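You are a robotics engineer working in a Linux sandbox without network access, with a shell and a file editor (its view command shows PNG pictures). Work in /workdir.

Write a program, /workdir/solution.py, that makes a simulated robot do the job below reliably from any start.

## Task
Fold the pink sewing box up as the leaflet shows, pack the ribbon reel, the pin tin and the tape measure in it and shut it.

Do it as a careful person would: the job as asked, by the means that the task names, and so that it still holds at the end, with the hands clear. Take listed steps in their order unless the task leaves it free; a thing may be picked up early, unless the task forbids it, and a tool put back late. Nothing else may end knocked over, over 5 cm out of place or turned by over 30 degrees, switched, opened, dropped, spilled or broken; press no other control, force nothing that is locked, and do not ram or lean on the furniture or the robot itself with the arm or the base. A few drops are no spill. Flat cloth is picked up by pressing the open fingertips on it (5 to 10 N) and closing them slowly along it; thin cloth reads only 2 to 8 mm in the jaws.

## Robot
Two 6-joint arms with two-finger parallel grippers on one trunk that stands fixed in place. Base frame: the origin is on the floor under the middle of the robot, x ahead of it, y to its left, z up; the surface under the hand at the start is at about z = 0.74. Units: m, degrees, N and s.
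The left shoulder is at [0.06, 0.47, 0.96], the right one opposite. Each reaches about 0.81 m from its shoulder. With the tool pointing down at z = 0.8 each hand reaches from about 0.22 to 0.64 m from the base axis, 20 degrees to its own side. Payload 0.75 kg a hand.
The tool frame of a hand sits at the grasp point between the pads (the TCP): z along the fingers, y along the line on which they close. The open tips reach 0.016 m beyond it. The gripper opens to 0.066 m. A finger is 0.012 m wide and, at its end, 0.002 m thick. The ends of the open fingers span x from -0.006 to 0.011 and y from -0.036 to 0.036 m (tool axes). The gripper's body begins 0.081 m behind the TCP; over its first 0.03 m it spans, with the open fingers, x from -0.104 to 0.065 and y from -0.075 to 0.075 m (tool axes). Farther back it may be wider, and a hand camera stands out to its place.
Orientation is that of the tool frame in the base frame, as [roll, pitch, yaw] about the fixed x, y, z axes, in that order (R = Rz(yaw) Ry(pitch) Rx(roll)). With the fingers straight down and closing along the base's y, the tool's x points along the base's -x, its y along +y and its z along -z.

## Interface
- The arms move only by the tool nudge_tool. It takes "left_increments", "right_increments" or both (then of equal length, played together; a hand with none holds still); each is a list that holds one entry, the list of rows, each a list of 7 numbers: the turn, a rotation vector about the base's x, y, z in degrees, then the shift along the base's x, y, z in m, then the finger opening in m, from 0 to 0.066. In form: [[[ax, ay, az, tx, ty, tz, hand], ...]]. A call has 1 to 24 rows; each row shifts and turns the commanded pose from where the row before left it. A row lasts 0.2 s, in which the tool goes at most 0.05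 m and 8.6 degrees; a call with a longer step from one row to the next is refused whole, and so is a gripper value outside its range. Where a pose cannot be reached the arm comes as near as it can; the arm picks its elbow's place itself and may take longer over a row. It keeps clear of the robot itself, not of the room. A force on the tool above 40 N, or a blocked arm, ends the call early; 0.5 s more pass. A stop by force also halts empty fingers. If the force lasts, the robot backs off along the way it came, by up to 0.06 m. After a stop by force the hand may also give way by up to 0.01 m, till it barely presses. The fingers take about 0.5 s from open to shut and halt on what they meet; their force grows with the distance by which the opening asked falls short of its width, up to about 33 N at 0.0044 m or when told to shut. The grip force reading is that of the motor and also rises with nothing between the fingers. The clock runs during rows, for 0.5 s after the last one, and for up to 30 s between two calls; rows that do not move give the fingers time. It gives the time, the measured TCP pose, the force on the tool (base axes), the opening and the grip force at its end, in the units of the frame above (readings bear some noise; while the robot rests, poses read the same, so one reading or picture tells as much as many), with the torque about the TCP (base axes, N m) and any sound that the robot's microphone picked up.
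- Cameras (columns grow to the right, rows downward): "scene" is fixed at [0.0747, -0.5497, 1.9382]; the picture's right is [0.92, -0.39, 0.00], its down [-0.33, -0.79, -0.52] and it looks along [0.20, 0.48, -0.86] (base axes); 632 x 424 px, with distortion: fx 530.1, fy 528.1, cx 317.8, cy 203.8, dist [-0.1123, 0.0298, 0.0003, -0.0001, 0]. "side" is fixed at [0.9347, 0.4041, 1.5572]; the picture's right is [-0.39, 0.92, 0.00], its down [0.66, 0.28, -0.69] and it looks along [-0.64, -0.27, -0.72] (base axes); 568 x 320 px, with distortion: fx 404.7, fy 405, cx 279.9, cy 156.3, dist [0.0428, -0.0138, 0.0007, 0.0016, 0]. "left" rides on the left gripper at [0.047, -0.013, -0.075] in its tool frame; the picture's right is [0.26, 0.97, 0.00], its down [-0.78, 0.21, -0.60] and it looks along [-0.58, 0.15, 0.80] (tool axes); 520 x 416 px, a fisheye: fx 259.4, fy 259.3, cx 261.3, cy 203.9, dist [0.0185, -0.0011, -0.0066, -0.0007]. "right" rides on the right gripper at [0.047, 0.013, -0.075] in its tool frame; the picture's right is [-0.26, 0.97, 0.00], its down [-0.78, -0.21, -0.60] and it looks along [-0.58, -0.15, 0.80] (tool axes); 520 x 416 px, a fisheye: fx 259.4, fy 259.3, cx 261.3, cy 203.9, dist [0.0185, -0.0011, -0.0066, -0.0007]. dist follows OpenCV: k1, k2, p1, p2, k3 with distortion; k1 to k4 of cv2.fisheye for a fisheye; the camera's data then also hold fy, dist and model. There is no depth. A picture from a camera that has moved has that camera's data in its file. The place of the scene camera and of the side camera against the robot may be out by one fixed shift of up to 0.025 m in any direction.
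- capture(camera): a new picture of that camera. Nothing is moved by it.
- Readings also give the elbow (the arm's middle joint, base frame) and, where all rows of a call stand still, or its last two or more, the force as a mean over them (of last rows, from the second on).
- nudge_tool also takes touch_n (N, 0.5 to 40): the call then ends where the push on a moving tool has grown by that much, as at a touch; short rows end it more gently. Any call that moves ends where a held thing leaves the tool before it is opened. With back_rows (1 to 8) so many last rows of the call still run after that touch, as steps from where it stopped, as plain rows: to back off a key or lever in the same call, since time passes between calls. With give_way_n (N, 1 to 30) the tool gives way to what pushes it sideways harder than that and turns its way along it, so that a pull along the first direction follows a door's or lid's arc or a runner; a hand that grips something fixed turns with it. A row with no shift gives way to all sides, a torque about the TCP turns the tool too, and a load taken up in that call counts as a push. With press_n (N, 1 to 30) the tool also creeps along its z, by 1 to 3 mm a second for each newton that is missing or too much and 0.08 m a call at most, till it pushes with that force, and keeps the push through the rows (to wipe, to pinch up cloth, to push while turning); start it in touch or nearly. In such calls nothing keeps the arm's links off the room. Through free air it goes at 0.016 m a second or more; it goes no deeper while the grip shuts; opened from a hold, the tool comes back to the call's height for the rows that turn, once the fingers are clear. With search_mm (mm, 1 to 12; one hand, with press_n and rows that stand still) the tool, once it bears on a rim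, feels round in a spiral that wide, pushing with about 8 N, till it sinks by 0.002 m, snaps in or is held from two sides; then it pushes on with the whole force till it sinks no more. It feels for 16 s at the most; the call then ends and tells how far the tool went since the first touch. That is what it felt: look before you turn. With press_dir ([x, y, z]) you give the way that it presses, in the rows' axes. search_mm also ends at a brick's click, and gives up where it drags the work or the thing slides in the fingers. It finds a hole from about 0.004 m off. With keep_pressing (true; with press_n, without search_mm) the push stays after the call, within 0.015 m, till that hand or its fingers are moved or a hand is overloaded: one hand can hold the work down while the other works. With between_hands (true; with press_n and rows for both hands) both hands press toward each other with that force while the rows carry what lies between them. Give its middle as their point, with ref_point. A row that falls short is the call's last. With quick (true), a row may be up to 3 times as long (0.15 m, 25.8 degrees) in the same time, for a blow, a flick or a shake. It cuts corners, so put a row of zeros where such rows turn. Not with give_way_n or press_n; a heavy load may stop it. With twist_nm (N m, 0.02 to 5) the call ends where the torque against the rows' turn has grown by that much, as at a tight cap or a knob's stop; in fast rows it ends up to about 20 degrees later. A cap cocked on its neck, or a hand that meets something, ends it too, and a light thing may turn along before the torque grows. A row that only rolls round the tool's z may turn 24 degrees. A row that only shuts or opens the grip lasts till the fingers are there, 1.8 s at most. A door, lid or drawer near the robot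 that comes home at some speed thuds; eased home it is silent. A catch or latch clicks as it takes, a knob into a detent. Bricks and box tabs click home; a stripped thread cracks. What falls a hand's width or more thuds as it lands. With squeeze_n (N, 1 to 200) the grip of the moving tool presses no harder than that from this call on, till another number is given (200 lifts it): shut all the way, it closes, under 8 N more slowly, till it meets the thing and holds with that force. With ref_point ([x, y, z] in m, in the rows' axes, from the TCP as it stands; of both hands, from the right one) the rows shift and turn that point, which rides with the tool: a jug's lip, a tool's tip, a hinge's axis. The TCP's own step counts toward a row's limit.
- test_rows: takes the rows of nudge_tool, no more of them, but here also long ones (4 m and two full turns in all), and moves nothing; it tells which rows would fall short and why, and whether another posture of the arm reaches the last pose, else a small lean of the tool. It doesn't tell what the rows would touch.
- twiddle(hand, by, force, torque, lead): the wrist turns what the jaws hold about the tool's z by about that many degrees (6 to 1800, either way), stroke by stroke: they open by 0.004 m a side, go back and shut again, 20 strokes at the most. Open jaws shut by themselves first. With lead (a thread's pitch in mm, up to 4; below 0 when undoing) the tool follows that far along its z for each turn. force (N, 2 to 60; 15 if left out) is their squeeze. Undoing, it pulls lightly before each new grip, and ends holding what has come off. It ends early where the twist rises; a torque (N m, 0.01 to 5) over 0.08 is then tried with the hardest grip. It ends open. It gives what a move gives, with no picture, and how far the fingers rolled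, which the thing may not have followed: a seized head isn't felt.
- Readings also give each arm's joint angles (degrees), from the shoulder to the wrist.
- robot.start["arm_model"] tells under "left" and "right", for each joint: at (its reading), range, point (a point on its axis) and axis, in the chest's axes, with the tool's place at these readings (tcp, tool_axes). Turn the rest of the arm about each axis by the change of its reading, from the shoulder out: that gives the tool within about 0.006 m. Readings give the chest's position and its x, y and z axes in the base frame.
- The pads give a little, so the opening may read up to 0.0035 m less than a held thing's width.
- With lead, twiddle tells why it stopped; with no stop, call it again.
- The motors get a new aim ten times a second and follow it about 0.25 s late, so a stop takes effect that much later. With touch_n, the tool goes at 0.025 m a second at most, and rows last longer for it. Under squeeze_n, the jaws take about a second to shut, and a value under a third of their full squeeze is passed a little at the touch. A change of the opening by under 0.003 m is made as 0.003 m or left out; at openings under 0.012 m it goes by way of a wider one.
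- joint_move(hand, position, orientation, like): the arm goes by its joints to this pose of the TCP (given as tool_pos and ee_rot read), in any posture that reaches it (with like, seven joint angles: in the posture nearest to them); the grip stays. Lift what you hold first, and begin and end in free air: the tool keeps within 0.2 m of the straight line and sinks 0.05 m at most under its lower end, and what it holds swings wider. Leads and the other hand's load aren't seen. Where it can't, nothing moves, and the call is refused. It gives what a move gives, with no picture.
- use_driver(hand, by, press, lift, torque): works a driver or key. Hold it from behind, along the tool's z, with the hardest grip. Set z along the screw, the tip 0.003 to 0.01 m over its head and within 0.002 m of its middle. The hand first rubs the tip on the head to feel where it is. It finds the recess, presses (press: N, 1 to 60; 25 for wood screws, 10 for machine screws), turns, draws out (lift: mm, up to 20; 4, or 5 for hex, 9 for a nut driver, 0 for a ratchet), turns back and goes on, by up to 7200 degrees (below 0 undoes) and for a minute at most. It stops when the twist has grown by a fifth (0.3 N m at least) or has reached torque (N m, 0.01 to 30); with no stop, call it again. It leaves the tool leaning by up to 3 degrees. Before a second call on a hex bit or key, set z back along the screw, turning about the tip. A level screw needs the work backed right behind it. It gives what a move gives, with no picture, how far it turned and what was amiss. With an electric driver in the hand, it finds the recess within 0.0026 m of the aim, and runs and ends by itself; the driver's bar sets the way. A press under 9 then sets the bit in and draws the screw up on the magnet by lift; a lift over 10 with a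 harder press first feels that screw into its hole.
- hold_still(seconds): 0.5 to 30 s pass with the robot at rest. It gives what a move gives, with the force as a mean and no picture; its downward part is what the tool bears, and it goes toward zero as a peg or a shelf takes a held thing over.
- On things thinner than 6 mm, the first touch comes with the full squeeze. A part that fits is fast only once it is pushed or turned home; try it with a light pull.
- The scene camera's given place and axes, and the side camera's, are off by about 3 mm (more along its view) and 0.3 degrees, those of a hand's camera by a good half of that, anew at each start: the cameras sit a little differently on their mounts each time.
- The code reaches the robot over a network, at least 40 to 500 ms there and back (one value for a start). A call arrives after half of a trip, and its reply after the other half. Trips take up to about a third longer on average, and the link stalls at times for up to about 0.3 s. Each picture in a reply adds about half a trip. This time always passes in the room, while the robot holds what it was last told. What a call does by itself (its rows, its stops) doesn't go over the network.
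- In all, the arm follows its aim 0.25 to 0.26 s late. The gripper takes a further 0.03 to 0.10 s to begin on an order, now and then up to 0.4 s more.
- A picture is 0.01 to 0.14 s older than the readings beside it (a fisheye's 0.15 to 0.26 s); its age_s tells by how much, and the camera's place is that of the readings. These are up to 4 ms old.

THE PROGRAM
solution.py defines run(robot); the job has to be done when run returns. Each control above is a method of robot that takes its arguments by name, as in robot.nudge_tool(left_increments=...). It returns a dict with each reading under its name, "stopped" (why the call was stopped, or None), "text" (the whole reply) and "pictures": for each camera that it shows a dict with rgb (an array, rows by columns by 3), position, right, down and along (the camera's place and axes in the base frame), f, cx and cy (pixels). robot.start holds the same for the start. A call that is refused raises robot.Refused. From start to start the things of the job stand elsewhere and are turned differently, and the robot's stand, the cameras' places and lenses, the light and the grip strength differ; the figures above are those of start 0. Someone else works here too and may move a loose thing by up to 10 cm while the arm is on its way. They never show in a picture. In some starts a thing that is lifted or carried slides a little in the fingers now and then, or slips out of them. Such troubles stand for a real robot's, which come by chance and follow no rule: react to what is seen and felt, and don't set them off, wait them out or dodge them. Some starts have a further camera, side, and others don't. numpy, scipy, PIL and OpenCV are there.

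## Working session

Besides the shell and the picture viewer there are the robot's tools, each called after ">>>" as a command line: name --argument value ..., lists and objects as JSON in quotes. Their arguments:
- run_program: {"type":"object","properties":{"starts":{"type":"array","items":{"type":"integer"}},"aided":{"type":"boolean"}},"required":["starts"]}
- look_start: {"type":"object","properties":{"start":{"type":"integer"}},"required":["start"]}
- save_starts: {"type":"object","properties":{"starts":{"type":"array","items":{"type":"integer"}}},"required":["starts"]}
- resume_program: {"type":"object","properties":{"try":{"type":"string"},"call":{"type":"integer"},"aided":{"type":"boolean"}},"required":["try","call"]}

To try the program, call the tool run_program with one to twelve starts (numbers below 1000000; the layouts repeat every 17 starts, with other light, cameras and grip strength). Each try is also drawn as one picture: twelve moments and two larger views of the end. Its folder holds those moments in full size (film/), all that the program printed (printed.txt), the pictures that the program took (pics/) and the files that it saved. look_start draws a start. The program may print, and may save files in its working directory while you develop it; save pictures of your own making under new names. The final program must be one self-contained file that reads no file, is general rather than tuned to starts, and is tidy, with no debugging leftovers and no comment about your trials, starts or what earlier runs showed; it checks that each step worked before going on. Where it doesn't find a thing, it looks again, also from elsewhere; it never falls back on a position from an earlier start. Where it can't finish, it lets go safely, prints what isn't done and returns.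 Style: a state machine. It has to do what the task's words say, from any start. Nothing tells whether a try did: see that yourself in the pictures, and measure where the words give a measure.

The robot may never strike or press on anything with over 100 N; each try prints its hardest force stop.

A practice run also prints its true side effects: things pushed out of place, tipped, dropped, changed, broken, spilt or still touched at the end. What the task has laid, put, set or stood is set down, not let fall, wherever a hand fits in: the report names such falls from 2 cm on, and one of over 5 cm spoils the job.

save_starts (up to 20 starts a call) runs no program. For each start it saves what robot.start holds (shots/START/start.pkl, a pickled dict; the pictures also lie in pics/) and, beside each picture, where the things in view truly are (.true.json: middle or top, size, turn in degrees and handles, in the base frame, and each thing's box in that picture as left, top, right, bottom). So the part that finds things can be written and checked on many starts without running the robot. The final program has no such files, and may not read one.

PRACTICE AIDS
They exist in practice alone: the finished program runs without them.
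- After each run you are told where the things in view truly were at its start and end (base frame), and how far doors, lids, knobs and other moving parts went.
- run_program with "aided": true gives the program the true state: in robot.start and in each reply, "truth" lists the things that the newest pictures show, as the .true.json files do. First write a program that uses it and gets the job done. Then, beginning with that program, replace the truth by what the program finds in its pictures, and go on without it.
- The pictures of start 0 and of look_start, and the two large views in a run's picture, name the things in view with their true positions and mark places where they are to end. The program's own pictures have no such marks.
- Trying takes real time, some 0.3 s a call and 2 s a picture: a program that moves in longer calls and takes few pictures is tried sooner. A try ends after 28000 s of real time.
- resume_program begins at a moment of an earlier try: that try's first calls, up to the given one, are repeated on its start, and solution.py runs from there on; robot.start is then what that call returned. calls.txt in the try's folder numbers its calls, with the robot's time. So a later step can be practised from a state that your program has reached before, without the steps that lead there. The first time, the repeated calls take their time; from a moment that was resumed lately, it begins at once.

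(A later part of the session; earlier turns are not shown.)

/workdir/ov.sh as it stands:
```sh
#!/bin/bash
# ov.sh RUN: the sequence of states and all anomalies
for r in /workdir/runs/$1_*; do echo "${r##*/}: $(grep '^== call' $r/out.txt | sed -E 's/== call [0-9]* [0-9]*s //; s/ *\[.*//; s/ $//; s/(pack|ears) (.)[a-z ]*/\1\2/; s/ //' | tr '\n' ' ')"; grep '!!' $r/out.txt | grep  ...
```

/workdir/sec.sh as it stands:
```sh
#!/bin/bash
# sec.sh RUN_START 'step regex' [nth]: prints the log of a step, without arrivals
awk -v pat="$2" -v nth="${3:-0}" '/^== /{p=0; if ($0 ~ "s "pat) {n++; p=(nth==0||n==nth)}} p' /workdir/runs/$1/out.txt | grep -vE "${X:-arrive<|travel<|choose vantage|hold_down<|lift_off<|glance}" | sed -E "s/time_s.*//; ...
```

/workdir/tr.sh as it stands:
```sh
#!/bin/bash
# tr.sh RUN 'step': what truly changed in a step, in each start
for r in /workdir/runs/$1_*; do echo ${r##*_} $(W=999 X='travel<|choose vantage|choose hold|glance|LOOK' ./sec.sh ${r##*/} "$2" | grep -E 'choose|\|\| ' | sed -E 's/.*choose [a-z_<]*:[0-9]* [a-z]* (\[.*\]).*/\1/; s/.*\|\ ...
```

>>> run_program --starts '[35,38,39,40,47,49,50,41]' --aided true

```text
start 35: the program ran to its end; ended at 1055 s after 539 calls; force stops 0; side effects: none; picture: runs/049_start35/film.png
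truly, at the start (base frame, m): pink sewing box middle [0.434, 0.162, 0.741], turned 10.0 degrees; ribbon reel middle [0.472, -0.26, 0.753], turned 107.0 degrees; pink sewing box inside top [0.433, 0.164, 0.743], turned 10.0 degrees; pin tin middle [0.548, -0.222, 0.753], turned 121.0 degrees; tape measure middle [0.623, -0.182, 0.753], turned 127.0 degrees; pink sewing box left side middle [0.319, 0.143, 0.741], turned to 0.0 degrees (shut 90.0, open 0.0); pink sewing box front wall middle [0.454, 0.042, 0.741], turned to -0.0 degrees (shut 90.0, open 0.0); pink sewing box left front ear middle [0.34, 0.022, 0.741], turned to -0.0 degrees (shut 90.0, open 0.0); pink sewing box wall top middle [0.459, 0.015, 0.741], turned to -0.0 degrees (shut 90.0, open 0.0); pink sewing box inner wall middle [0.463, -0.012, 0.741], turned to 0.0 degrees (shut 90.0, open 0.0); pink sewing box right side middle [0.548, 0.181, 0.741], turned to 0.0 degrees (shut 90.0, open 0.0); pink sewing box back wall middle [0.413, 0.282, 0.741], turned to -0.0 degrees (shut 90.0, open 0.0); pink sewing box right front ear middle [0.569, 0.061, 0.741], turned to -0.0 degrees (shut 90.0, open 0.0); pink sewing box left back ear middle [0.299, 0.262, 0.741], turned to 0.0 degrees (shut 90.0, open 0.0); pink sewing box right back ear middle [0.528, 0.3, 0.741], turned to 0.0 degrees (shut 90.0, open 0.0); pink sewing box lid middle [0.394, 0.396, 0.741], turned to 0.0 degrees (shut 90.0, open 0.0)
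truly, at the end (base frame, m): pink sewing box inside top [0.403, 0.049, 0.743], turned 13.0 degrees; pink sewing box lid middle [0.402, 0.052, 0.787], turned to 91.8 degrees (shut 90.0, open 0.0); pink sewing box left lid wing middle [0.317, 0.03, 0.768], turned to 87.9 degrees (shut 90.0, open 0.0); pink sewing box left side middle [0.314, 0.027, 0.766], turned to 89.6 degrees (shut 90.0, open 0.0); pink sewing box wall top middle [0.423, -0.044, 0.791], turned to 82.2 degrees (shut 90.0, open 0.0); pink sewing box back wall middle [0.382, 0.142, 0.766], turned to 90.2 degrees (shut 90.0, open 0.0); pink sewing box inner wall middle [0.423, -0.04, 0.767], turned to 96.9 degrees (shut 90.0, open 0.0); pink sewing box front wall middle [0.424, -0.047, 0.766], turned to 89.5 degrees (shut 90.0, open 0.0); notions tray middle [0.547, -0.224, 0.744], turned 117.0 degrees; pink sewing box right side middle [0.492, 0.067, 0.766], turned to 89.9 degrees (shut 90.0, open 0.0)
truly, parts that move: pink sewing box left side turns from 90 (shut) to 0 (open) degrees: 0 at the start, 0 to 146.6 on the way, 89.6 at the end; pink sewing box front wall turns from 90 (shut) to 0 (open) degrees: -0 at the start, -0 to 90.5 on the way, 89.5 at the end; pink sewing box left front ear turns from 90 (shut) to 0 (open) degrees: -0 at the start, -27.9 to 142.2 on the way, 89.6 at the end; pink sewing box wall top turns from 90 (shut) to 0 (open) degrees: -0 at the start, -0 to 98.7 on the way, 82.2 at the end; pink sewing box inner wall turns from 90 (shut) to 0 (open) degrees: 0 at the start, 0 to 110 on the way, 96.9 at the end; pink sewing box right side turns from 90 (shut) to 0 (open) degrees: 0 at the start, 0 to 149.4 on the way, 89.9 at the end; pink sewing box back wall turns from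 90 (shut) to 0 (open) degrees: -0 at the start, -2.3 to 90.5 on the way, 90.2 at the end; pink sewing box right front ear turns from 90 (shut) to 0 (open) degrees: -0 at the start, -38.7 to 142.2 on the way, 89.6 at the end
pack: stopped in row 1 (right hand): the held thing left the tool; the commanded pose is now the measured one
The box is folded, packed and shut.

start 38: the program ran to its end; ended at 961 s after 571 calls; force stops 0; side effects: none; picture: runs/049_start38/film.png
truly, at the start (base frame, m): pink sewing box middle [0.326, 0.126, 0.741], turned 20.0 degrees; ribbon reel middle [0.433, -0.242, 0.753], turned -54.0 degrees; pink sewing box inside top [0.326, 0.128, 0.743], turned 20.0 degrees; pin tin middle [0.373, -0.303, 0.753], turned -40.0 degrees; tape measure middle [0.316, -0.365, 0.753], turned -34.0 degrees; notions tray middle [0.373, -0.303, 0.744], turned -44.0 degrees; pink sewing box left front ear middle [0.259, -0.029, 0.741], turned to -0.0 degrees (shut 90.0, open 0.0); pink sewing box front wall middle [0.368, 0.012, 0.741], turned to -0.0 degrees (shut 90.0, open 0.0); pink sewing box wall top middle [0.378, -0.014, 0.741], turned to -0.0 degrees (shut 90.0, open 0.0); pink sewing box left side middle [0.217, 0.086, 0.741], turned to 0.0 degrees (shut 90.0, open 0.0); pink sewing box inner wall middle [0.387, -0.04, 0.741], turned to 0.0 degrees (shut 90.0, open 0.0); red test lead middle [0.702, -0.304, 0.758]; black test lead middle [0.705, -0.386, 0.758]; blue test lead middle [0.709, -0.325, 0.754]; pink sewing box right front ear middle [0.477, 0.051, 0.741], turned to -0.0 degrees (shut 90.0, open 0.0); yellow test lead middle [0.709, -0.284, 0.753]
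truly, at the end (base frame, m): pink sewing box inside top [0.364, 0.06, 0.743], turned 7.0 degrees; notions tray middle [0.373, -0.303, 0.744], turned -44.0 degrees; pink sewing box lid middle [0.363, 0.063, 0.787], turned to 91.7 degrees (shut 90.0, open 0.0); pink sewing box left lid wing middle [0.276, 0.05, 0.768], turned to 87.9 degrees (shut 90.0, open 0.0); pink sewing box left side middle [0.273, 0.048, 0.766], turned to 89.4 degrees (shut 90.0, open 0.0); pink sewing box wall top middle [0.374, -0.035, 0.791], turned to 82.4 degrees (shut 90.0, open 0.0); pink sewing box back wall middle [0.353, 0.154, 0.766], turned to 90.4 degrees (shut 90.0, open 0.0); pink sewing box inner wall middle [0.374, -0.031, 0.767], turned to 96.7 degrees (shut 90.0, open 0.0); pink sewing box front wall middle [0.375, -0.038, 0.766], turned to 89.5 degrees (shut 90.0, open 0.0); pink sewing box right lid wing middle [0.451, 0.07, 0.768], turned to 87.9 degrees (shut 90.0, open 0.0); pink sewing box right side middle [0.455, 0.068, 0.766], turned to 89.5 degrees (shut 90.0, open 0.0); red test lead middle [0.702, -0.304, 0.758]; yellow test lead middle [0.709, -0.284, 0.753]; blue test lead middle [0.709, -0.325, 0.754]; black test lead middle [0.705, -0.386, 0.758]; sewing box leaflet middle [0.663, 0.067, 0.873], turned -80.0 degrees
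truly, parts that move: pink sewing box left front ear turns from 90 (shut) to 0 (open) degrees: -0 at the start, -27.9 to 139.1 on the way, 89.6 at the end; pink sewing box front wall turns from 90 (shut) to 0 (open) degrees: -0 at the start, -0 to 90.5 on the way, 89.5 at the end; pink sewing box wall top turns from 90 (shut) to 0 (open) degrees: -0 at the start, -0 to 98.9 on the way, 82.4 at the end; pink sewing box left side turns from 90 (shut) to 0 (open) degrees: 0 at the start, 0 to 146.7 on the way, 89.4 at the end; pink sewing box inner wall turns from 90 (shut) to 0 (open) degrees: 0 at the start, 0 to 109.4 on the way, 96.7 at the end; pink sewing box right front ear turns from 90 (shut) to 0 (open) degrees: -0 at the start, -23.9 to 132.4 on the way, 89.6 at the end; pink sewing box right back ear turns from 90 (shut) to 0 (open) degrees: 0 at the start, -23.8 to 157.5 on the way, 93.8 at the end; pink sewing box back wall turns from 90 (shut) to 0 (open) degrees: -0 at the start, -2.3 to 90.5 on the way, 90.4 at the end
The box is folded, packed and shut.

start 39: the program ran to its end; ended at 986 s after 488 calls; force stops 0; side effects: none; picture: runs/049_start39/film.png
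truly, at the start (base frame, m): pink sewing box middle [0.355, 0.1, 0.741], turned 15.0 degrees; ribbon reel middle [0.288, -0.29, 0.753], turned 64.0 degrees; pink sewing box inside top [0.354, 0.101, 0.743], turned 15.0 degrees; pin tin middle [0.37, -0.313, 0.753], turned 78.0 degrees; tape measure middle [0.452, -0.334, 0.753], turned 84.0 degrees; pink sewing box left front ear middle [0.275, -0.049, 0.741], turned to -0.0 degrees (shut 90.0, open 0.0); pink sewing box left side middle [0.243, 0.069, 0.741], turned to 0.0 degrees (shut 90.0, open 0.0); pink sewing box front wall middle [0.386, -0.017, 0.741], turned to -0.0 degrees (shut 90.0, open 0.0); pink sewing box wall top middle [0.394, -0.044, 0.741], turned to -0.0 degrees (shut 90.0, open 0.0); pink sewing box inner wall middle [0.401, -0.071, 0.741], turned to 0.0 degrees (shut 90.0, open 0.0); notions tray middle [0.37, -0.313, 0.744], turned 74.0 degrees; pink sewing box left back ear middle [0.211, 0.186, 0.741], turned to 0.0 degrees (shut 90.0, open 0.0); pink sewing box right front ear middle [0.499, 0.012, 0.741], turned to -0.0 degrees (shut 90.0, open 0.0); pink sewing box back wall middle [0.323, 0.217, 0.741], turned to -0.0 degrees (shut 90.0, open 0.0); pink sewing box right side middle [0.467, 0.13, 0.741], turned to 0.0 degrees (shut 90.0, open 0.0); pink sewing box right back ear middle [0.435, 0.247, 0.741], turned to 0.0 degrees (shut 90.0, open 0.0)
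truly, at the end (base frame, m): pink sewing box inside top [0.395, 0.054, 0.743], turned 12.0 degrees; notions tray middle [0.37, -0.313, 0.744], turned 74.0 degrees; pink sewing box lid middle [0.394, 0.058, 0.787], turned to 92.1 degrees (shut 90.0, open 0.0); pink sewing box left lid wing middle [0.309, 0.036, 0.768], turned to 87.9 degrees (shut 90.0, open 0.0); pink sewing box left side middle [0.305, 0.033, 0.766], turned to 89.4 degrees (shut 90.0, open 0.0); pink sewing box wall top middle [0.415, -0.039, 0.791], turned to 81.0 degrees (shut 90.0, open 0.0); pink sewing box back wall middle [0.374, 0.147, 0.766], turned to 89.9 degrees (shut 90.0, open 0.0); pink sewing box inner wall middle [0.414, -0.035, 0.767], turned to 98.1 degrees (shut 90.0, open 0.0); pink sewing box front wall middle [0.415, -0.042, 0.766], turned to 89.5 degrees (shut 90.0, open 0.0); pink sewing box right side middle [0.485, 0.072, 0.766], turned to 89.5 degrees (shut 90.0, open 0.0); red test lead middle [0.74, -0.324, 0.758]; yellow test lead middle [0.746, -0.304, 0.753]; sewing box leaflet middle [0.717, 0.112, 0.873], turned -83.0 degrees; blue test lead middle [0.746, -0.345, 0.754]; black test lead middle [0.742, -0.406, 0.758]
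truly, parts that move: pink sewing box left front ear turns from 90 (shut) to 0 (open) degrees: -0 at the start, -23.6 to 144.7 on the way, 89.6 at the end; pink sewing box left side turns from 90 (shut) to 0 (open) degrees: 0 at the start, 0 to 144.6 on the way, 89.4 at the end; pink sewing box front wall turns from 90 (shut) to 0 (open) degrees: -0 at the start, -0 to 90.5 on the way, 89.5 at the end; pink sewing box wall top turns from 90 (shut) to 0 (open) degrees: -0 at the start, -0 to 98.3 on the way, 81 at the end; pink sewing box inner wall turns from 90 (shut) to 0 (open) degrees: 0 at the start, 0 to 110.3 on the way, 98.1 at the end; pink sewing box left back ear turns from 90 (shut) to 0 (open) degrees: 0 at the start, -23.6 to 153.7 on the way, 90.5 at the end; pink sewing box right front ear turns from 90 (shut) to 0 (open) degrees: -0 at the start, -27.1 to 138.8 on the way, 89.6 at the end; pink sewing box back wall turns from 90 (shut) to 0 (open) degrees: -0 at the start, -2.3 to 90.5 on the way, 89.9 at the end
The box is folded, packed and shut.

start 40: the program ran to its end; ended at 986 s after 533 calls; force stops 0; side effects: none; picture: runs/049_start40/film.png
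truly, at the start (base frame, m): pink sewing box middle [0.477, 0.201, 0.741], turned -2.0 degrees; ribbon reel middle [0.358, -0.129, 0.753], turned 55.0 degrees; pink sewing box inside top [0.477, 0.203, 0.743], turned -2.0 degrees; pin tin middle [0.435, -0.164, 0.753], turned 69.0 degrees; tape measure middle [0.513, -0.197, 0.753], turned 75.0 degrees; pink sewing box left front ear middle [0.357, 0.084, 0.741], turned to -0.0 degrees (shut 90.0, open 0.0); pink sewing box left side middle [0.361, 0.206, 0.741], turned to 0.0 degrees (shut 90.0, open 0.0); pink sewing box front wall middle [0.473, 0.08, 0.741], turned to -0.0 degrees (shut 90.0, open 0.0); pink sewing box wall top middle [0.472, 0.052, 0.741], turned to -0.0 degrees (shut 90.0, open 0.0); pink sewing box inner wall middle [0.471, 0.025, 0.741], turned to 0.0 degrees (shut 90.0, open 0.0); notions tray middle [0.435, -0.164, 0.744], turned 65.0 degrees; pink sewing box left back ear middle [0.366, 0.327, 0.741], turned to 0.0 degrees (shut 90.0, open 0.0); pink sewing box back wall middle [0.482, 0.323, 0.741], turned to -0.0 degrees (shut 90.0, open 0.0); pink sewing box right front ear middle [0.589, 0.075, 0.741], turned to -0.0 degrees (shut 90.0, open 0.0); pink sewing box right side middle [0.593, 0.197, 0.741], turned to 0.0 degrees (shut 90.0, open 0.0); pink sewing box left lid wing middle [0.381, 0.446, 0.741], turned to 0.0 degrees (shut 90.0, open 0.0)
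truly, at the end (base frame, m): pink sewing box inside top [0.405, 0.072, 0.743], turned 12.0 degrees; notions tray middle [0.434, -0.162, 0.744], turned 66.0 degrees; pink sewing box wall top middle [0.425, -0.021, 0.791], turned to 80.9 degrees (shut 90.0, open 0.0); pink sewing box lid middle [0.404, 0.075, 0.787], turned to 91.8 degrees (shut 90.0, open 0.0); pink sewing box left lid wing middle [0.319, 0.054, 0.768], turned to 87.9 degrees (shut 90.0, open 0.0); pink sewing box front wall middle [0.426, -0.024, 0.766], turned to 89.5 degrees (shut 90.0, open 0.0); pink sewing box left side middle [0.315, 0.051, 0.766], turned to 89.4 degrees (shut 90.0, open 0.0); pink sewing box inner wall middle [0.424, -0.017, 0.767], turned to 98.2 degrees (shut 90.0, open 0.0); pink sewing box left back ear middle [0.322, 0.148, 0.766], turned to 89.7 degrees (shut 90.0, open 0.0); pink sewing box back wall middle [0.384, 0.165, 0.766], turned to 90.2 degrees (shut 90.0, open 0.0); pink sewing box right side middle [0.494, 0.09, 0.766], turned to 89.8 degrees (shut 90.0, open 0.0)
truly, parts that move: pink sewing box left front ear turns from 90 (shut) to 0 (open) degrees: -0 at the start, -18.2 to 140 on the way, 89.6 at the end; pink sewing box left side turns from 90 (shut) to 0 (open) degrees: 0 at the start, 0 to 142.6 on the way, 89.4 at the end; pink sewing box front wall turns from 90 (shut) to 0 (open) degrees: -0 at the start, -0 to 90.5 on the way, 89.5 at the end; pink sewing box wall top turns from 90 (shut) to 0 (open) degrees: -0 at the start, -0 to 98.9 on the way, 80.9 at the end; pink sewing box inner wall turns from 90 (shut) to 0 (open) degrees: 0 at the start, 0 to 109.6 on the way, 98.2 at the end; pink sewing box left back ear turns from 90 (shut) to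 0 (open) degrees: 0 at the start, -18.1 to 152.8 on the way, 89.7 at the end; pink sewing box back wall turns from 90 (shut) to 0 (open) degrees: -0 at the start, -2.3 to 90.5 on the way, 90.2 at the end; pink sewing box right front ear turns from 90 (shut) to 0 (open) degrees: -0 at the start, -27.9 to 135.7 on the way, 89.6 at the end
The box is folded, packed and shut.

start 47: the program ran to its end; ended at 993 s after 547 calls; force stops 0; side effects: none; picture: runs/049_start47/film.png
truly, at the start (base frame, m): pink sewing box middle [0.35, 0.156, 0.741], turned 28.0 degrees; ribbon reel middle [0.476, -0.2, 0.753], turned -51.0 degrees; pink sewing box inside top [0.349, 0.158, 0.743], turned 28.0 degrees; pin tin middle [0.42, -0.264, 0.753], turned -37.0 degrees; tape measure middle [0.367, -0.33, 0.753], turned -31.0 degrees; notions tray middle [0.42, -0.264, 0.744], turned -41.0 degrees; pink sewing box left side middle [0.247, 0.102, 0.741], turned to 0.0 degrees (shut 90.0, open 0.0); pink sewing box left front ear middle [0.305, -0.006, 0.741], turned to -0.0 degrees (shut 90.0, open 0.0); pink sewing box front wall middle [0.407, 0.049, 0.741], turned to -0.0 degrees (shut 90.0, open 0.0); pink sewing box wall top middle [0.42, 0.025, 0.741], turned to -0.0 degrees (shut 90.0, open 0.0); pink sewing box inner wall middle [0.433, 0.0, 0.741], turned to 0.0 degrees (shut 90.0, open 0.0); pink sewing box left back ear middle [0.191, 0.208, 0.741], turned to 0.0 degrees (shut 90.0, open 0.0); pink sewing box back wall middle [0.293, 0.263, 0.741], turned to -0.0 degrees (shut 90.0, open 0.0); pink sewing box right side middle [0.452, 0.211, 0.741], turned to 0.0 degrees (shut 90.0, open 0.0); pink sewing box right front ear middle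 [0.51, 0.103, 0.741], turned to -0.0 degrees (shut 90.0, open 0.0); pink sewing box right back ear middle [0.395, 0.317, 0.741], turned to 0.0 degrees (shut 90.0, open 0.0)
truly, at the end (base frame, m): pink sewing box inside top [0.39, 0.048, 0.743], turned 6.0 degrees; notions tray middle [0.42, -0.264, 0.744], turned -41.0 degrees; pink sewing box lid middle [0.389, 0.051, 0.787], turned to 91.7 degrees (shut 90.0, open 0.0); pink sewing box left lid wing middle [0.303, 0.038, 0.768], turned to 87.9 degrees (shut 90.0, open 0.0); pink sewing box left side middle [0.299, 0.036, 0.766], turned to 89.6 degrees (shut 90.0, open 0.0); pink sewing box wall top middle [0.4, -0.047, 0.791], turned to 81.7 degrees (shut 90.0, open 0.0); pink sewing box back wall middle [0.379, 0.142, 0.766], turned to 90.4 degrees (shut 90.0, open 0.0); pink sewing box inner wall middle [0.4, -0.043, 0.767], turned to 97.4 degrees (shut 90.0, open 0.0); pink sewing box front wall middle [0.401, -0.05, 0.766], turned to 89.5 degrees (shut 90.0, open 0.0); pink sewing box right side middle [0.481, 0.056, 0.766], turned to 89.5 degrees (shut 90.0, open 0.0); red test lead middle [0.733, -0.26, 0.758]; blue test lead middle [0.74, -0.28, 0.754]; black test lead middle [0.737, -0.341, 0.758]; yellow test lead middle [0.74, -0.239, 0.753]; sewing box leaflet middle [0.693, 0.181, 0.873], turned -103.0 degrees
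truly, parts that move: pink sewing box left side turns from 90 (shut) to 0 (open) degrees: 0 at the start, 0 to 144.2 on the way, 89.6 at the end; pink sewing box left front ear turns from 90 (shut) to 0 (open) degrees: -0 at the start, -22.7 to 142.1 on the way, 89.6 at the end; pink sewing box front wall turns from 90 (shut) to 0 (open) degrees: -0 at the start, -0 to 90.5 on the way, 89.5 at the end; pink sewing box wall top turns from 90 (shut) to 0 (open) degrees: -0 at the start, -0 to 103 on the way, 81.7 at the end; pink sewing box inner wall turns from 90 (shut) to 0 (open) degrees: 0 at the start, 0 to 109.3 on the way, 97.4 at the end; pink sewing box left back ear turns from 90 (shut) to 0 (open) degrees: 0 at the start, -22.7 to 159.1 on the way, 95.2 at the end; pink sewing box back wall turns from 90 (shut) to 0 (open) degrees: -0 at the start, -2.3 to 90.5 on the way, 90.4 at the end; pink sewing box right side turns from 90 (shut) to 0 (open) degrees: 0 at the start, 0 to 145.7 on the way, 89.5 at the end
The box is folded, packed and shut.

start 49: the program ran to its end; ended at 956 s after 524 calls; force stops 1, the hardest at 40 N; side effects: none; picture: runs/049_start49/film.png
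truly, at the start (base frame, m): pink sewing box middle [0.403, 0.082, 0.741], turned -2.0 degrees; ribbon reel middle [0.492, -0.251, 0.753], turned -86.0 degrees; pink sewing box inside top [0.404, 0.084, 0.743], turned -2.0 degrees; pin tin middle [0.409, -0.272, 0.753], turned -72.0 degrees; tape measure middle [0.328, -0.295, 0.753], turned -66.0 degrees; notions tray middle [0.409, -0.272, 0.744], turned -76.0 degrees; pink sewing box left side middle [0.287, 0.086, 0.741], turned to 0.0 degrees (shut 90.0, open 0.0); pink sewing box front wall middle [0.399, -0.039, 0.741], turned to -0.0 degrees (shut 90.0, open 0.0); pink sewing box left front ear middle [0.283, -0.037, 0.741], turned to -0.0 degrees (shut 90.0, open 0.0); pink sewing box wall top middle [0.399, -0.067, 0.741], turned to -0.0 degrees (shut 90.0, open 0.0); pink sewing box back wall middle [0.407, 0.203, 0.741], turned to -0.0 degrees (shut 90.0, open 0.0); pink sewing box left back ear middle [0.292, 0.206, 0.741], turned to 0.0 degrees (shut 90.0, open 0.0); pink sewing box inner wall middle [0.398, -0.095, 0.741], turned to 0.0 degrees (shut 90.0, open 0.0); pink sewing box right side middle [0.52, 0.078, 0.741], turned to 0.0 degrees (shut 90.0, open 0.0); pink sewing box right front ear middle [0.515, -0.044, 0.741], turned to -0.0 degrees (shut 90.0, open 0.0); pink sewing box right back ear middle [0.523, 0.199, 0.741], turned to 0.0 degrees (shut 90.0, open 0.0)
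truly, at the end (base frame, m): pink sewing box inside top [0.404, 0.04, 0.743], turned 11.0 degrees; notions tray middle [0.409, -0.272, 0.744], turned -76.0 degrees; pink sewing box lid middle [0.403, 0.043, 0.787], turned to 91.7 degrees (shut 90.0, open 0.0); pink sewing box left lid wing middle [0.318, 0.023, 0.768], turned to 87.8 degrees (shut 90.0, open 0.0); pink sewing box left side middle [0.314, 0.02, 0.766], turned to 89.4 degrees (shut 90.0, open 0.0); pink sewing box back wall middle [0.385, 0.132, 0.766], turned to 90.4 degrees (shut 90.0, open 0.0); pink sewing box wall top middle [0.423, -0.054, 0.791], turned to 83.9 degrees (shut 90.0, open 0.0); pink sewing box inner wall middle [0.422, -0.05, 0.767], turned to 95.3 degrees (shut 90.0, open 0.0); pink sewing box front wall middle [0.423, -0.057, 0.766], turned to 89.4 degrees (shut 90.0, open 0.0); pink sewing box right lid wing middle [0.49, 0.057, 0.768], turned to 87.9 degrees (shut 90.0, open 0.0); pink sewing box right side middle [0.494, 0.056, 0.766], turned to 89.4 degrees (shut 90.0, open 0.0); red test lead middle [0.721, -0.368, 0.758]; yellow test lead middle [0.73, -0.349, 0.753]; blue test lead middle [0.726, -0.39, 0.754]; black test lead middle [0.717, -0.45, 0.758]
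truly, parts that move: pink sewing box left side turns from 90 (shut) to 0 (open) degrees: 0 at the start, 0 to 144.8 on the way, 89.4 at the end; pink sewing box front wall turns from 90 (shut) to 0 (open) degrees: -0 at the start, -0 to 90.4 on the way, 89.4 at the end; pink sewing box left front ear turns from 90 (shut) to 0 (open) degrees: -0 at the start, -24.2 to 145.7 on the way, 89.6 at the end; pink sewing box wall top turns from 90 (shut) to 0 (open) degrees: -0 at the start, -0 to 98.5 on the way, 83.9 at the end; pink sewing box back wall turns from 90 (shut) to 0 (open) degrees: -0 at the start, -2.3 to 90.5 on the way, 90.4 at the end; pink sewing box left back ear turns from 90 (shut) to 0 (open) degrees: 0 at the start, -24.2 to 153.1 on the way, 89.9 at the end; pink sewing box inner wall turns from 90 (shut) to 0 (open) degrees: 0 at the start, 0 to 109.7 on the way, 95.3 at the end; pink sewing box right side turns from 90 (shut) to 0 (open) degrees: 0 at the start, 0 to 146.1 on the way, 89.4 at the end
wrap: stopped in row 4 (left hand): the force on the tool passed its limit at 40 N (the readings are from after the stop); the commanded pose is now the measured one
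The box is folded, packed and shut.

start 50: the program ran to its end; ended at 1062 s after 625 calls; force stops 0; side effects: none; picture: runs/049_start50/film.png
truly, at the start (base frame, m): pink sewing box middle [0.5, 0.267, 0.741], turned -9.0 degrees; ribbon reel middle [0.505, -0.165, 0.753], turned -133.0 degrees; pink sewing box inside top [0.5, 0.268, 0.743], turned -9.0 degrees; pin tin middle [0.434, -0.118, 0.753], turned -119.0 degrees; tape measure middle [0.362, -0.074, 0.753], turned -113.0 degrees; pink sewing box left front ear middle [0.367, 0.163, 0.741], turned to -0.0 degrees (shut 90.0, open 0.0); pink sewing box left side middle [0.385, 0.284, 0.741], turned to 0.0 degrees (shut 90.0, open 0.0); notions tray middle [0.434, -0.118, 0.744], turned -123.0 degrees; pink sewing box front wall middle [0.482, 0.147, 0.741], turned to -0.0 degrees (shut 90.0, open 0.0); pink sewing box wall top middle [0.478, 0.119, 0.741], turned to -0.0 degrees (shut 90.0, open 0.0); pink sewing box inner wall middle [0.474, 0.092, 0.741], turned to 0.0 degrees (shut 90.0, open 0.0); pink sewing box left back ear middle [0.403, 0.403, 0.741], turned to 0.0 degrees (shut 90.0, open 0.0); pink sewing box right front ear middle [0.597, 0.128, 0.741], turned to -0.0 degrees (shut 90.0, open 0.0); pink sewing box back wall middle [0.518, 0.387, 0.741], turned to -0.0 degrees (shut 90.0, open 0.0); pink sewing box right side middle [0.615, 0.249, 0.741], turned to 0.0 degrees (shut 90.0, open 0.0); pink sewing box right back ear middle [0.633, 0.369, 0.741], turned to 0.0 degrees (shut 90.0, open 0.0)
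truly, at the end (base frame, m): pink sewing box middle [0.418, 0.122, 0.741], turned 10.0 degrees; pink sewing box inside top [0.418, 0.124, 0.743], turned 10.0 degrees; pink sewing box lid middle [0.417, 0.128, 0.788], turned to 92.9 degrees (shut 90.0, open 0.0); notions tray middle [0.432, -0.117, 0.744], turned -123.0 degrees; pink sewing box wall top middle [0.434, 0.03, 0.791], turned to 82.8 degrees (shut 90.0, open 0.0); pink sewing box left lid wing middle [0.331, 0.11, 0.768], turned to 87.9 degrees (shut 90.0, open 0.0); pink sewing box left side middle [0.328, 0.106, 0.766], turned to 89.5 degrees (shut 90.0, open 0.0); pink sewing box front wall middle [0.435, 0.027, 0.766], turned to 89.5 degrees (shut 90.0, open 0.0); pink sewing box inner wall middle [0.434, 0.034, 0.767], turned to 96.3 degrees (shut 90.0, open 0.0); pink sewing box left back ear middle [0.339, 0.202, 0.766], turned to 91.8 degrees (shut 90.0, open 0.0); pink sewing box back wall middle [0.401, 0.218, 0.766], turned to 88.8 degrees (shut 90.0, open 0.0); pink sewing box right side middle [0.508, 0.138, 0.766], turned to 89.5 degrees (shut 90.0, open 0.0)
truly, parts that move: pink sewing box left front ear turns from 90 (shut) to 0 (open) degrees: -0 at the start, -19.4 to 152 on the way, 89.6 at the end; pink sewing box left side turns from 90 (shut) to 0 (open) degrees: 0 at the start, 0 to 143 on the way, 89.5 at the end; pink sewing box front wall turns from 90 (shut) to 0 (open) degrees: -0 at the start, -0 to 90.9 on the way, 89.5 at the end; pink sewing box wall top turns from 90 (shut) to 0 (open) degrees: -0 at the start, -0 to 98.1 on the way, 82.8 at the end; pink sewing box inner wall turns from 90 (shut) to 0 (open) degrees: 0 at the start, 0 to 109.7 on the way, 96.3 at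 the end; pink sewing box left back ear turns from 90 (shut) to 0 (open) degrees: 0 at the start, -19.4 to 157.4 on the way, 91.8 at the end; pink sewing box right front ear turns from 90 (shut) to 0 (open) degrees: -0 at the start, -27.9 to 137.3 on the way, 89.6 at the end; pink sewing box back wall turns from 90 (shut) to 0 (open) degrees: -0 at the start, -2.3 to 90.5 on the way, 88.8 at the end
The box is folded, packed and shut.

start 41: the program ran to its end; ended at 895 s after 516 calls; force stops 0; side effects: none; picture: runs/049_start41/film.png
truly, at the start (base frame, m): pink sewing box middle [0.439, 0.14, 0.741], turned 25.0 degrees; ribbon reel middle [0.44, -0.366, 0.753], turned 130.0 degrees; pink sewing box inside top [0.438, 0.142, 0.743], turned 25.0 degrees; pin tin middle [0.495, -0.3, 0.753], turned 144.0 degrees; tape measure middle [0.547, -0.234, 0.753], turned 150.0 degrees; pink sewing box left side middle [0.334, 0.091, 0.741], turned to 0.0 degrees (shut 90.0, open 0.0); pink sewing box left front ear middle [0.386, -0.02, 0.741], turned to -0.0 degrees (shut 90.0, open 0.0); pink sewing box front wall middle [0.491, 0.03, 0.741], turned to -0.0 degrees (shut 90.0, open 0.0); notions tray middle [0.495, -0.3, 0.744], turned 140.0 degrees; pink sewing box wall top middle [0.503, 0.005, 0.741], turned to -0.0 degrees (shut 90.0, open 0.0); pink sewing box inner wall middle [0.514, -0.02, 0.741], turned to 0.0 degrees (shut 90.0, open 0.0); pink sewing box left back ear middle [0.283, 0.2, 0.741], turned to 0.0 degrees (shut 90.0, open 0.0); pink sewing box back wall middle [0.388, 0.25, 0.741], turned to -0.0 degrees (shut 90.0, open 0.0); pink sewing box right side middle [0.544, 0.19, 0.741], turned to 0.0 degrees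 (shut 90.0, open 0.0); pink sewing box right front ear middle [0.596, 0.079, 0.741], turned to -0.0 degrees (shut 90.0, open 0.0); pink sewing box right back ear middle [0.493, 0.299, 0.741], turned to 0.0 degrees (shut 90.0, open 0.0)
truly, at the end (base frame, m): pink sewing box inside top [0.406, 0.053, 0.743], turned 15.0 degrees; pink sewing box lid middle [0.405, 0.056, 0.787], turned to 91.9 degrees (shut 90.0, open 0.0); notions tray middle [0.495, -0.303, 0.744], turned 140.0 degrees; pink sewing box left lid wing middle [0.321, 0.031, 0.768], turned to 87.9 degrees (shut 90.0, open 0.0); pink sewing box left side middle [0.317, 0.028, 0.766], turned to 89.4 degrees (shut 90.0, open 0.0); pink sewing box wall top middle [0.43, -0.039, 0.791], turned to 81.8 degrees (shut 90.0, open 0.0); pink sewing box back wall middle [0.381, 0.144, 0.766], turned to 90.1 degrees (shut 90.0, open 0.0); pink sewing box inner wall middle [0.429, -0.036, 0.767], turned to 97.3 degrees (shut 90.0, open 0.0); pink sewing box front wall middle [0.431, -0.042, 0.766], turned to 89.5 degrees (shut 90.0, open 0.0); pink sewing box right lid wing middle [0.49, 0.076, 0.768], turned to 87.9 degrees (shut 90.0, open 0.0); pink sewing box right side middle [0.495, 0.075, 0.766], turned to 89.4 degrees (shut 90.0, open 0.0)
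truly, parts that move: pink sewing box left side turns from 90 (shut) to 0 (open) degrees: 0 at the start, 0 to 144.1 on the way, 89.4 at the end; pink sewing box left front ear turns from 90 (shut) to 0 (open) degrees: -0 at the start, -22.3 to 144.6 on the way, 89.6 at the end; pink sewing box front wall turns from 90 (shut) to 0 (open) degrees: -0 at the start, -0 to 90.5 on the way, 89.5 at the end; pink sewing box wall top turns from 90 (shut) to 0 (open) degrees: -0 at the start, -0 to 97 on the way, 81.8 at the end; pink sewing box inner wall turns from 90 (shut) to 0 (open) degrees: 0 at the start, 0 to 109.8 on the way, 97.3 at the end; pink sewing box left back ear turns from 90 (shut) to 0 (open) degrees: 0 at the start, -22.3 to 153.4 on the way, 90 at the end; pink sewing box back wall turns from 90 (shut) to 0 (open) degrees: -0 at the start, -2.3 to 90.5 on the way, 90.1 at the end; pink sewing box right side turns from 90 (shut) to 0 (open) degrees: 0 at the start, 0 to 143.2 on the way, 89.4 at the end
The box is folded, packed and shut.
```

```bash
cd /workdir && ./ov.sh 049 && ./tr.sh 049 'kink|knee' | cut -c1-900
```

```text
049_start35: calibrate survey slide crease-1 slide crease1 side1 slide side-1 slide earsb earsf square1 kink front knee slide slide wrap back wing1 wing-1 flap packr packp recover packp packt shut 
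   !! STOP 461 
   !! FAULT pack pin tin stopped in row 1 (right hand): the held thing left the tool; the commanded pose is now the measured one [1639, 851, 1904, 242
049_start38: calibrate survey slide slide slide slide crease-1 slide crease1 side1 slide side-1 slide slide earsb earsf kink kink front knee slide wrap back wing1 wing-1 flap packr packp packt shut 
049_start39: calibrate survey slide crease-1 crease1 side1 side-1 slide slide earsb earsf square1 kink front knee slide slide wrap back wing1 wing-1 flap packr packp packt shut 
049_start40: calibrate survey drag slide slide crease-1 slide slide crease1 side1 slide side-1 slide earsb earsf square1 kink front knee slide slide wrap back wing1 wing-1 flap packr packp packt shut clear drag 
049_start41: calibrate survey slide slide crease-1 slide crease1 side1 slide side-1 slide earsb earsf square1 kink front knee slide slide wrap back wing1 wing-1 flap packr packp packt shut 
   choose ears:1313 right [0 40 -125 45] -1 reach 
049_start47: calibrate survey slide slide crease-1 slide crease1 side1 slide side-1 slide slide earsb earsb earsf square1 square-1 kink front knee slide wrap back wing1 wing-1 flap packr packp packt shut 
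049_start49: calibrate survey slide slide crease-1 slide crease1 side1 slide side-1 slide earsb earsf square1 kink front knee slide slide wrap recover wrap back wing1 wing-1 flap packr packp packt shut 
   !! STOP 346 
   !! STOP 352 
   !! FAULT wrap stopped in row 4 (left hand)
   choose plan_carry<pack:1611 right [288 12 -34 -25 185] -1 things 
   choose plan_carry<pack:1618 right [291 12 -34 -25 185] -1 things 
   choose plan_carry<pack:1611 right [-177 24 43 -20 195] -1 things 
   choose plan_carry<pack:1618 right [-177 24 43 -20 195] -1 things 
049_start50: calibrate survey drag slide slide slide crease-1 slide slide crease1 side1 slide side-1 slide earsb earsf square1 square-1 kink kink front knee slide slide wrap back wing1 wing-1 flap packr packp packt shut clear drag 
   !! STOP 432 
   !! STOP 436 
start35 [[0 -200] 24 12 -90]; box+[0 -2 -1]; fr:4 to:36 in:15; fr:-0 to:16 in:1;[-10 10 1]; box+[1 -4 1] fr:50 to:30 in:9; box+[2 2 -1] fr:85 f+:89 s-:84 f-:89; to:35; fr:64 to:52 in:12 f+:86 f-:85; box+[-1 2 0] fr:47 to:69 f+:84; box+[2 6 0] fr:17 to:99; box+[-2 -3 1] fr:30 to:55 in:1;
start38 [[0 -200] 24 12 -90];[[0 -200] 24 12 -90]; fr:6 to:32 in:15; fr:-0 to:13 in:1;[-10 5 1]; box+[1 2 -1] fr:41 to:33 in:15; box+[1 -6 1] tilt2 fr:83 to:28 in:10 f+:88 f-:88; box+[-2 1 -1] to:33; fr:63 to:52 in:13 f+:83 f-:84; box+[0 2 1] fr:45 to:70 f+:77 f-:82; box+[0 6 0] fr:16 to:99; fr:29 to:55 in:3;
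start39 [[0 -200] 24 12 -90]; box+[1 -2 0]; fr:6 to:30 in:15; fr:-0 to:12 in:1;[10 35 -1]; box+[-1 -2 1] fr:50 to:28 in:11; tilt2 fr:88 to:25 in:9 f+:89 f-:89; box+[0 2 -1] to:29; fr:68 to:46 in:12 f+:85 f-:86; fr:50 to:65 f+:82; box+[0 11 1] fr:18 to:98; box+[2 -2 -1] fr:30 to:55 in:1;
start40 [[0 -200] 24 12 -90]; fr:4 to:38 in:15; fr:-0 to:17 in:1;[0 10 1]; box+[-1 2 0] to:30 in:10; fr:83 in:8 f+:88 s-:81 f-:88; to:36; fr:63 to:52 in:11 f+:84 f-:84; fr:46 to:69 f+:80; box+[0 8 1] fr:17 to:99; box+[0 -2 -1] fr:29 to:55 in:1;
start41 [[0 -200] 24 16 -90]; fr:5 to:32 in:16; fr:-0 to:13 in:4;[10 35 -1]; box+[-2 -1 0] fr:49 to:28 in:13; fr:84 f+:88 f-:89; box+[0 2 -1] to:30; fr:65 to:47 f+:84 f-:85; fr:49 to:64 f+:82; box+[1 8 1] fr:20 to:94; fr:32 to:52 in:4;
start47 [[0 -200] 24 12 -90]; box+[2 0 0]; fr:5 to:36 in:15; fr:0 to:15 in:1;[-10 5 1]; box+[0 2 0] fr:44 to:33 in:13; fr:84 to:29 in:9 f+:88 s-:83 f-:89; to:34; fr:65 to:52 f+:85 f-:85; fr:48 to:70 f+:82; box+[0 10 0] fr:13 to:103; box+[0 -2 1] fr:26 to:57 in:1;
start49 [[0 -200] 24 12 -90]; box+[2 -1 0]; to:36 in:15; to:16 in:1;[10 35 -1]; box+[2 0 0] to:29 in:11; tilt2 fr:86 in:8 f+:89 f-:89; box+[-1 2 -1] to:32; fr:66 to:49 in:12 f+:86 f-:86; fr:49 to:66 f+:83; box+[1 10 1] fr:16 to:98; box+[1 -4 -1] fr:29 to:55 in:1;
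start50 [[0 -200] 24 16 -90]; fr:8 to:27 in:15; fr:1 to:10 in:1;[[0 -200] 24 16 -90]; fr:4 to:14 in:3; fr:27 to:21 in:8; fr:10 to:11 in:1;[10 35 -1]; box+[-1 3 1] to:26 in:12; box+[1 -2 -1] tilt3 fr:89 to:22 in:8 f+:90; box+[0 4 0] to:25; fr:72 to:40 in:13 f+:86; fr:54 to:59 f+:82; box+[1 11 0] fr:22 to:93 in:11; box+[2 -7 0] fr:35 to:51 in:1;
```

```bash
cd /workdir && cat sec.sh; W=220 ./sec.sh 049_start49 'wrap' 1 | head -40; echo ....; W=220 ./sec.sh 049_start49 'recover' 1 | head -20; echo ...; W=220 ./sec.sh 049_start49 'pack' | grep -E 'choose|\|\||==' | head -40
```

```text
#!/bin/bash
# sec.sh RUN_START 'step regex' [nth]: prints the log of a step, without arrivals
awk -v pat="$2" -v nth="${3:-0}" '/^== /{p=0; if ($0 ~ "s "pat) {n++; p=(nth==0||n==nth)}} p' /workdir/runs/$1/out.txt | grep -vE "${X:-arrive<|travel<|choose vantage|hold_down<|lift_off<|glance}" | sed -E "s/time_s.*//; s/found [0-9]* cpu [0-9.]*//; s/: the force on the tool.*//; s/ cpu [0-9.]+//; ${S:-}" | cut -c1-${W:-190}
== call 331 571s wrap 
   choose wrap:1436 right [51 15 0] 14 things 
  343 591s wrap:1441 |L [4 66 7] e[0 -1 1] F[4 -7 18] w30.3 |R [7 -122 44] e[2 -4 0] F[-2 -3 -5] w45.6 || fr:70 to:62 f+:86
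  344 593s wrap:1441 |L [4 66 7] e[1 0 1] F[4 -7 19] w30.3 |R [2 -84 62] e[-4 0 -3] F[-3 -5 -7] w56.7 || fr:88 to:53 f+:92 f-:92
  345 598s wrap:1441 |L [3 66 7] e[0 0 1] F[4 -6 16] w30.3 |R [0 -83 30] e[-5 0 -5] F[-4 -4 6] w32.4 || to:97 in:38 s+:90 f+:90 s-:90 f-:90
   !! STOP 346 
  347 602s wrap:1441 |L [4 66 8] e[1 -1 2] F[-6 13 26] w29.7 |R [1 -83 10] e[-4 0 -2] F[-8 -7 -8] w31.2 || in:56
  347 602s wrap:1441 |L [4 66 8] e[1 -1 2] F[-6 13 26] w29.7 |R [1 -83 10] e[-4 0 -2] F[-8 -7 -8] w31.2 ||
  348 604s clench<wrap:1444 |L [4 66 8] e[1 0 1] F[-2 10 24] w29.7 |R [4 -89 8] e[-2 1 -2] F[-1 -1 -10] w17.7 || box+[2 1 1] to:77 in:92
  349 606s clench<wrap:1444 |L [4 66 8] e[1 0 1] F[-3 10 24] w29.7 |R [5 -93 7] e[0 -2 -4] F[13 11 -9] w9.9 || fr:90 to:70 in:110
  350 608s clench<wrap:1444 |L [4 66 8] e[1 0 1] F[-3 10 26] w29.7 |R [8 -83 16] e[2 0 3] F[-12 -12 2] w30.6 ||
  351 610s clench<wrap:1444 |L [5 66 8] e[2 0 1] F[-2 10 25] w29.7 |R [7 -84 13] e[1 -1 1] F[4 3 3] w30.6 ||
   !! STOP 352 
  352 611s clench<wrap:1444 |L [4 66 8] e[1 0 1] F[-2 4 3] w30.0 |R [9 -93 12] e[0 0 0] F[-6 -6 0] w8.4 ||
   !! FAULT wrap stopped in row 4 (left hand)
....
== call 352 611s recover 
  353 612s ease<let_go<recover:1749 |L [6 64 8] e[1 -2 0] F[-5 14 15] w29.7 || box+[2 -1 0]
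  354 615s let_go<recover:1749 |L [-3 71 95] e[0 -3 -5] F[0 1 -8] w49.5 ||
  355 617s ease<let_go<recover:1749 |R [12 -94 17] e[3 2 5] F[5 5 0] w8.7 || box+[2 2 0]
  356 620s let_go<recover:1749 |R [5 -93 108] e[5 3 8] F[0 -1 -7] w29.1 || box+[-2 -14 -1] tilt13 fr:87 in:80
  LOOK 17 v134 share 0.85  (397 43 12.8) d(1 -5 -0.2) fr:55/52 to:79/54 in:29/63 s+:90/88 f+:89/86 b+:89/91 s-:88/88 f-:93/86 b-:88/90 w-:4?1
...
== call 446 801s pack ribbon reel 
  447 807s ease<let_go<pack:1607 |R [1 -93 21] e[0 0 1] F[-11 -10 3] w8.4 ||
  448 810s let_go<pack:1607 |R [-7 -94 99] e[1 -2 -1] F[0 -2 -7] w28.5 ||
   choose plan_carry<pack:1611 right [-154 20 -16 38 205] 6 reach 
   choose plan_carry<pack:1618 right [-154 20 -16 38 205] 6 reach 
  454 822s pack:1619 |R [22 -308 35] e[-1 -1 0] F[2 -1 4] w66.0 ||
  455 823s pack:1620 |R [21 -306 10] e[-1 1 0] F[2 0 5] w66.0 ||
  456 825s pack:1623 |R [22 -306 10] e[-1 1 0] F[-8 -2 3] w50.7 ||
  457 826s pack:1632 |R [22 -307 44] e[0 0 -1] F[-1 0 -8] w50.7 ||
  458 831s pack:1639 |R [-17 38 75] e[-1 0 0] F[-13 -15 0] w50.7 ||
  459 832s pack:1641 |R [-17 38 20] e[-1 0 -1] F[-2 -2 3] w50.7 ||
  460 834s pack:1641 |R [-16 39 22] e[0 1 1] F[0 -1 -6] w50.7 ||
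  461 835s pack:1642 |R [-14 38 10] e[2 0 3] F[-5 -6 6] w50.7 ||
  462 837s pack:1644 |R [-13 39 9] e[3 1 2] F[2 1 3] w61.8 ||
== call 464 839s pack pin tin 
   choose plan_carry<pack:1611 right [288 12 -34 -25 185] -1 things !! TIGHT
   choose plan_carry<pack:1618 right [291 12 -34 -25 185] -1 things !! TIGHT
  471 851s pack:1619 |R [-66 -311 35] e[-1 1 0] F[0 2 4] w64.8 ||
  472 852s pack:1619 |R [-65 -312 35] e[0 0 0] F[6 2 -7] w64.8 ||
  473 854s pack:1620 |R [-64 -312 12] e[1 0 1] F[2 1 4] w64.8 ||
  474 855s pack:1623 |R [-63 -312 12] e[1 0 2] F[-9 -3 2] w43.2 ||
  475 857s pack:1632 |R [-63 -313 46] e[1 -1 1] F[0 0 -8] w43.2 ||
  477 864s pack:1639 |R [-34 -26 75] e[0 -1 0] F[-11 -13 0] w43.2 ||
  478 866s pack:1641 |R [-33 -25 21] e[1 0 0] F[3 2 3] w43.2 ||
  479 868s pack:1642 |R [-34 -25 11] e[0 0 4] F[2 4 11] w43.2 ||
  480 869s pack:1644 |R [-35 -26 5] e[-1 -1 -2] F[-6 -6 4] w54.3 ||
== call 482 872s pack tape measure 
   choose plan_carry<pack:1611 right [-177 24 43 -20 195] -1 things !! TIGHT
   choose plan_carry<pack:1618 right [-177 24 43 -20 195] -1 things !! TIGHT
  488 881s pack:1619 |R [-147 -310 35] e[0 0 0] F[1 0 3] w66.0 ||
  489 883s pack:1620 |R [-147 -311 10] e[1 0 0] F[-5 -3 5] w66.0 ||
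  490 884s pack:1623 |R [-147 -312 10] e[0 -1 0] F[-6 -3 5] w48.3 ||
  491 886s pack:1632 |R [-149 -311 43] e[-1 -1 -2] F[0 -2 -5] w48.3 ||
  492 890s pack:1639 |R [42 -22 75] e[-1 -2 0] F[-12 -12 0] w48.3 ||
  493 892s pack:1641 |R [42 -20 21] e[-1 0 0] F[3 3 4] w48.3 ||
  494 894s pack:1642 |R [43 -20 9] e[0 0 2] F[-11 -11 8] w48.3 ||
  495 895s pack:1644 |R [44 -20 7] e[1 0 0] F[-9 -11 4] w60.3 ||
```

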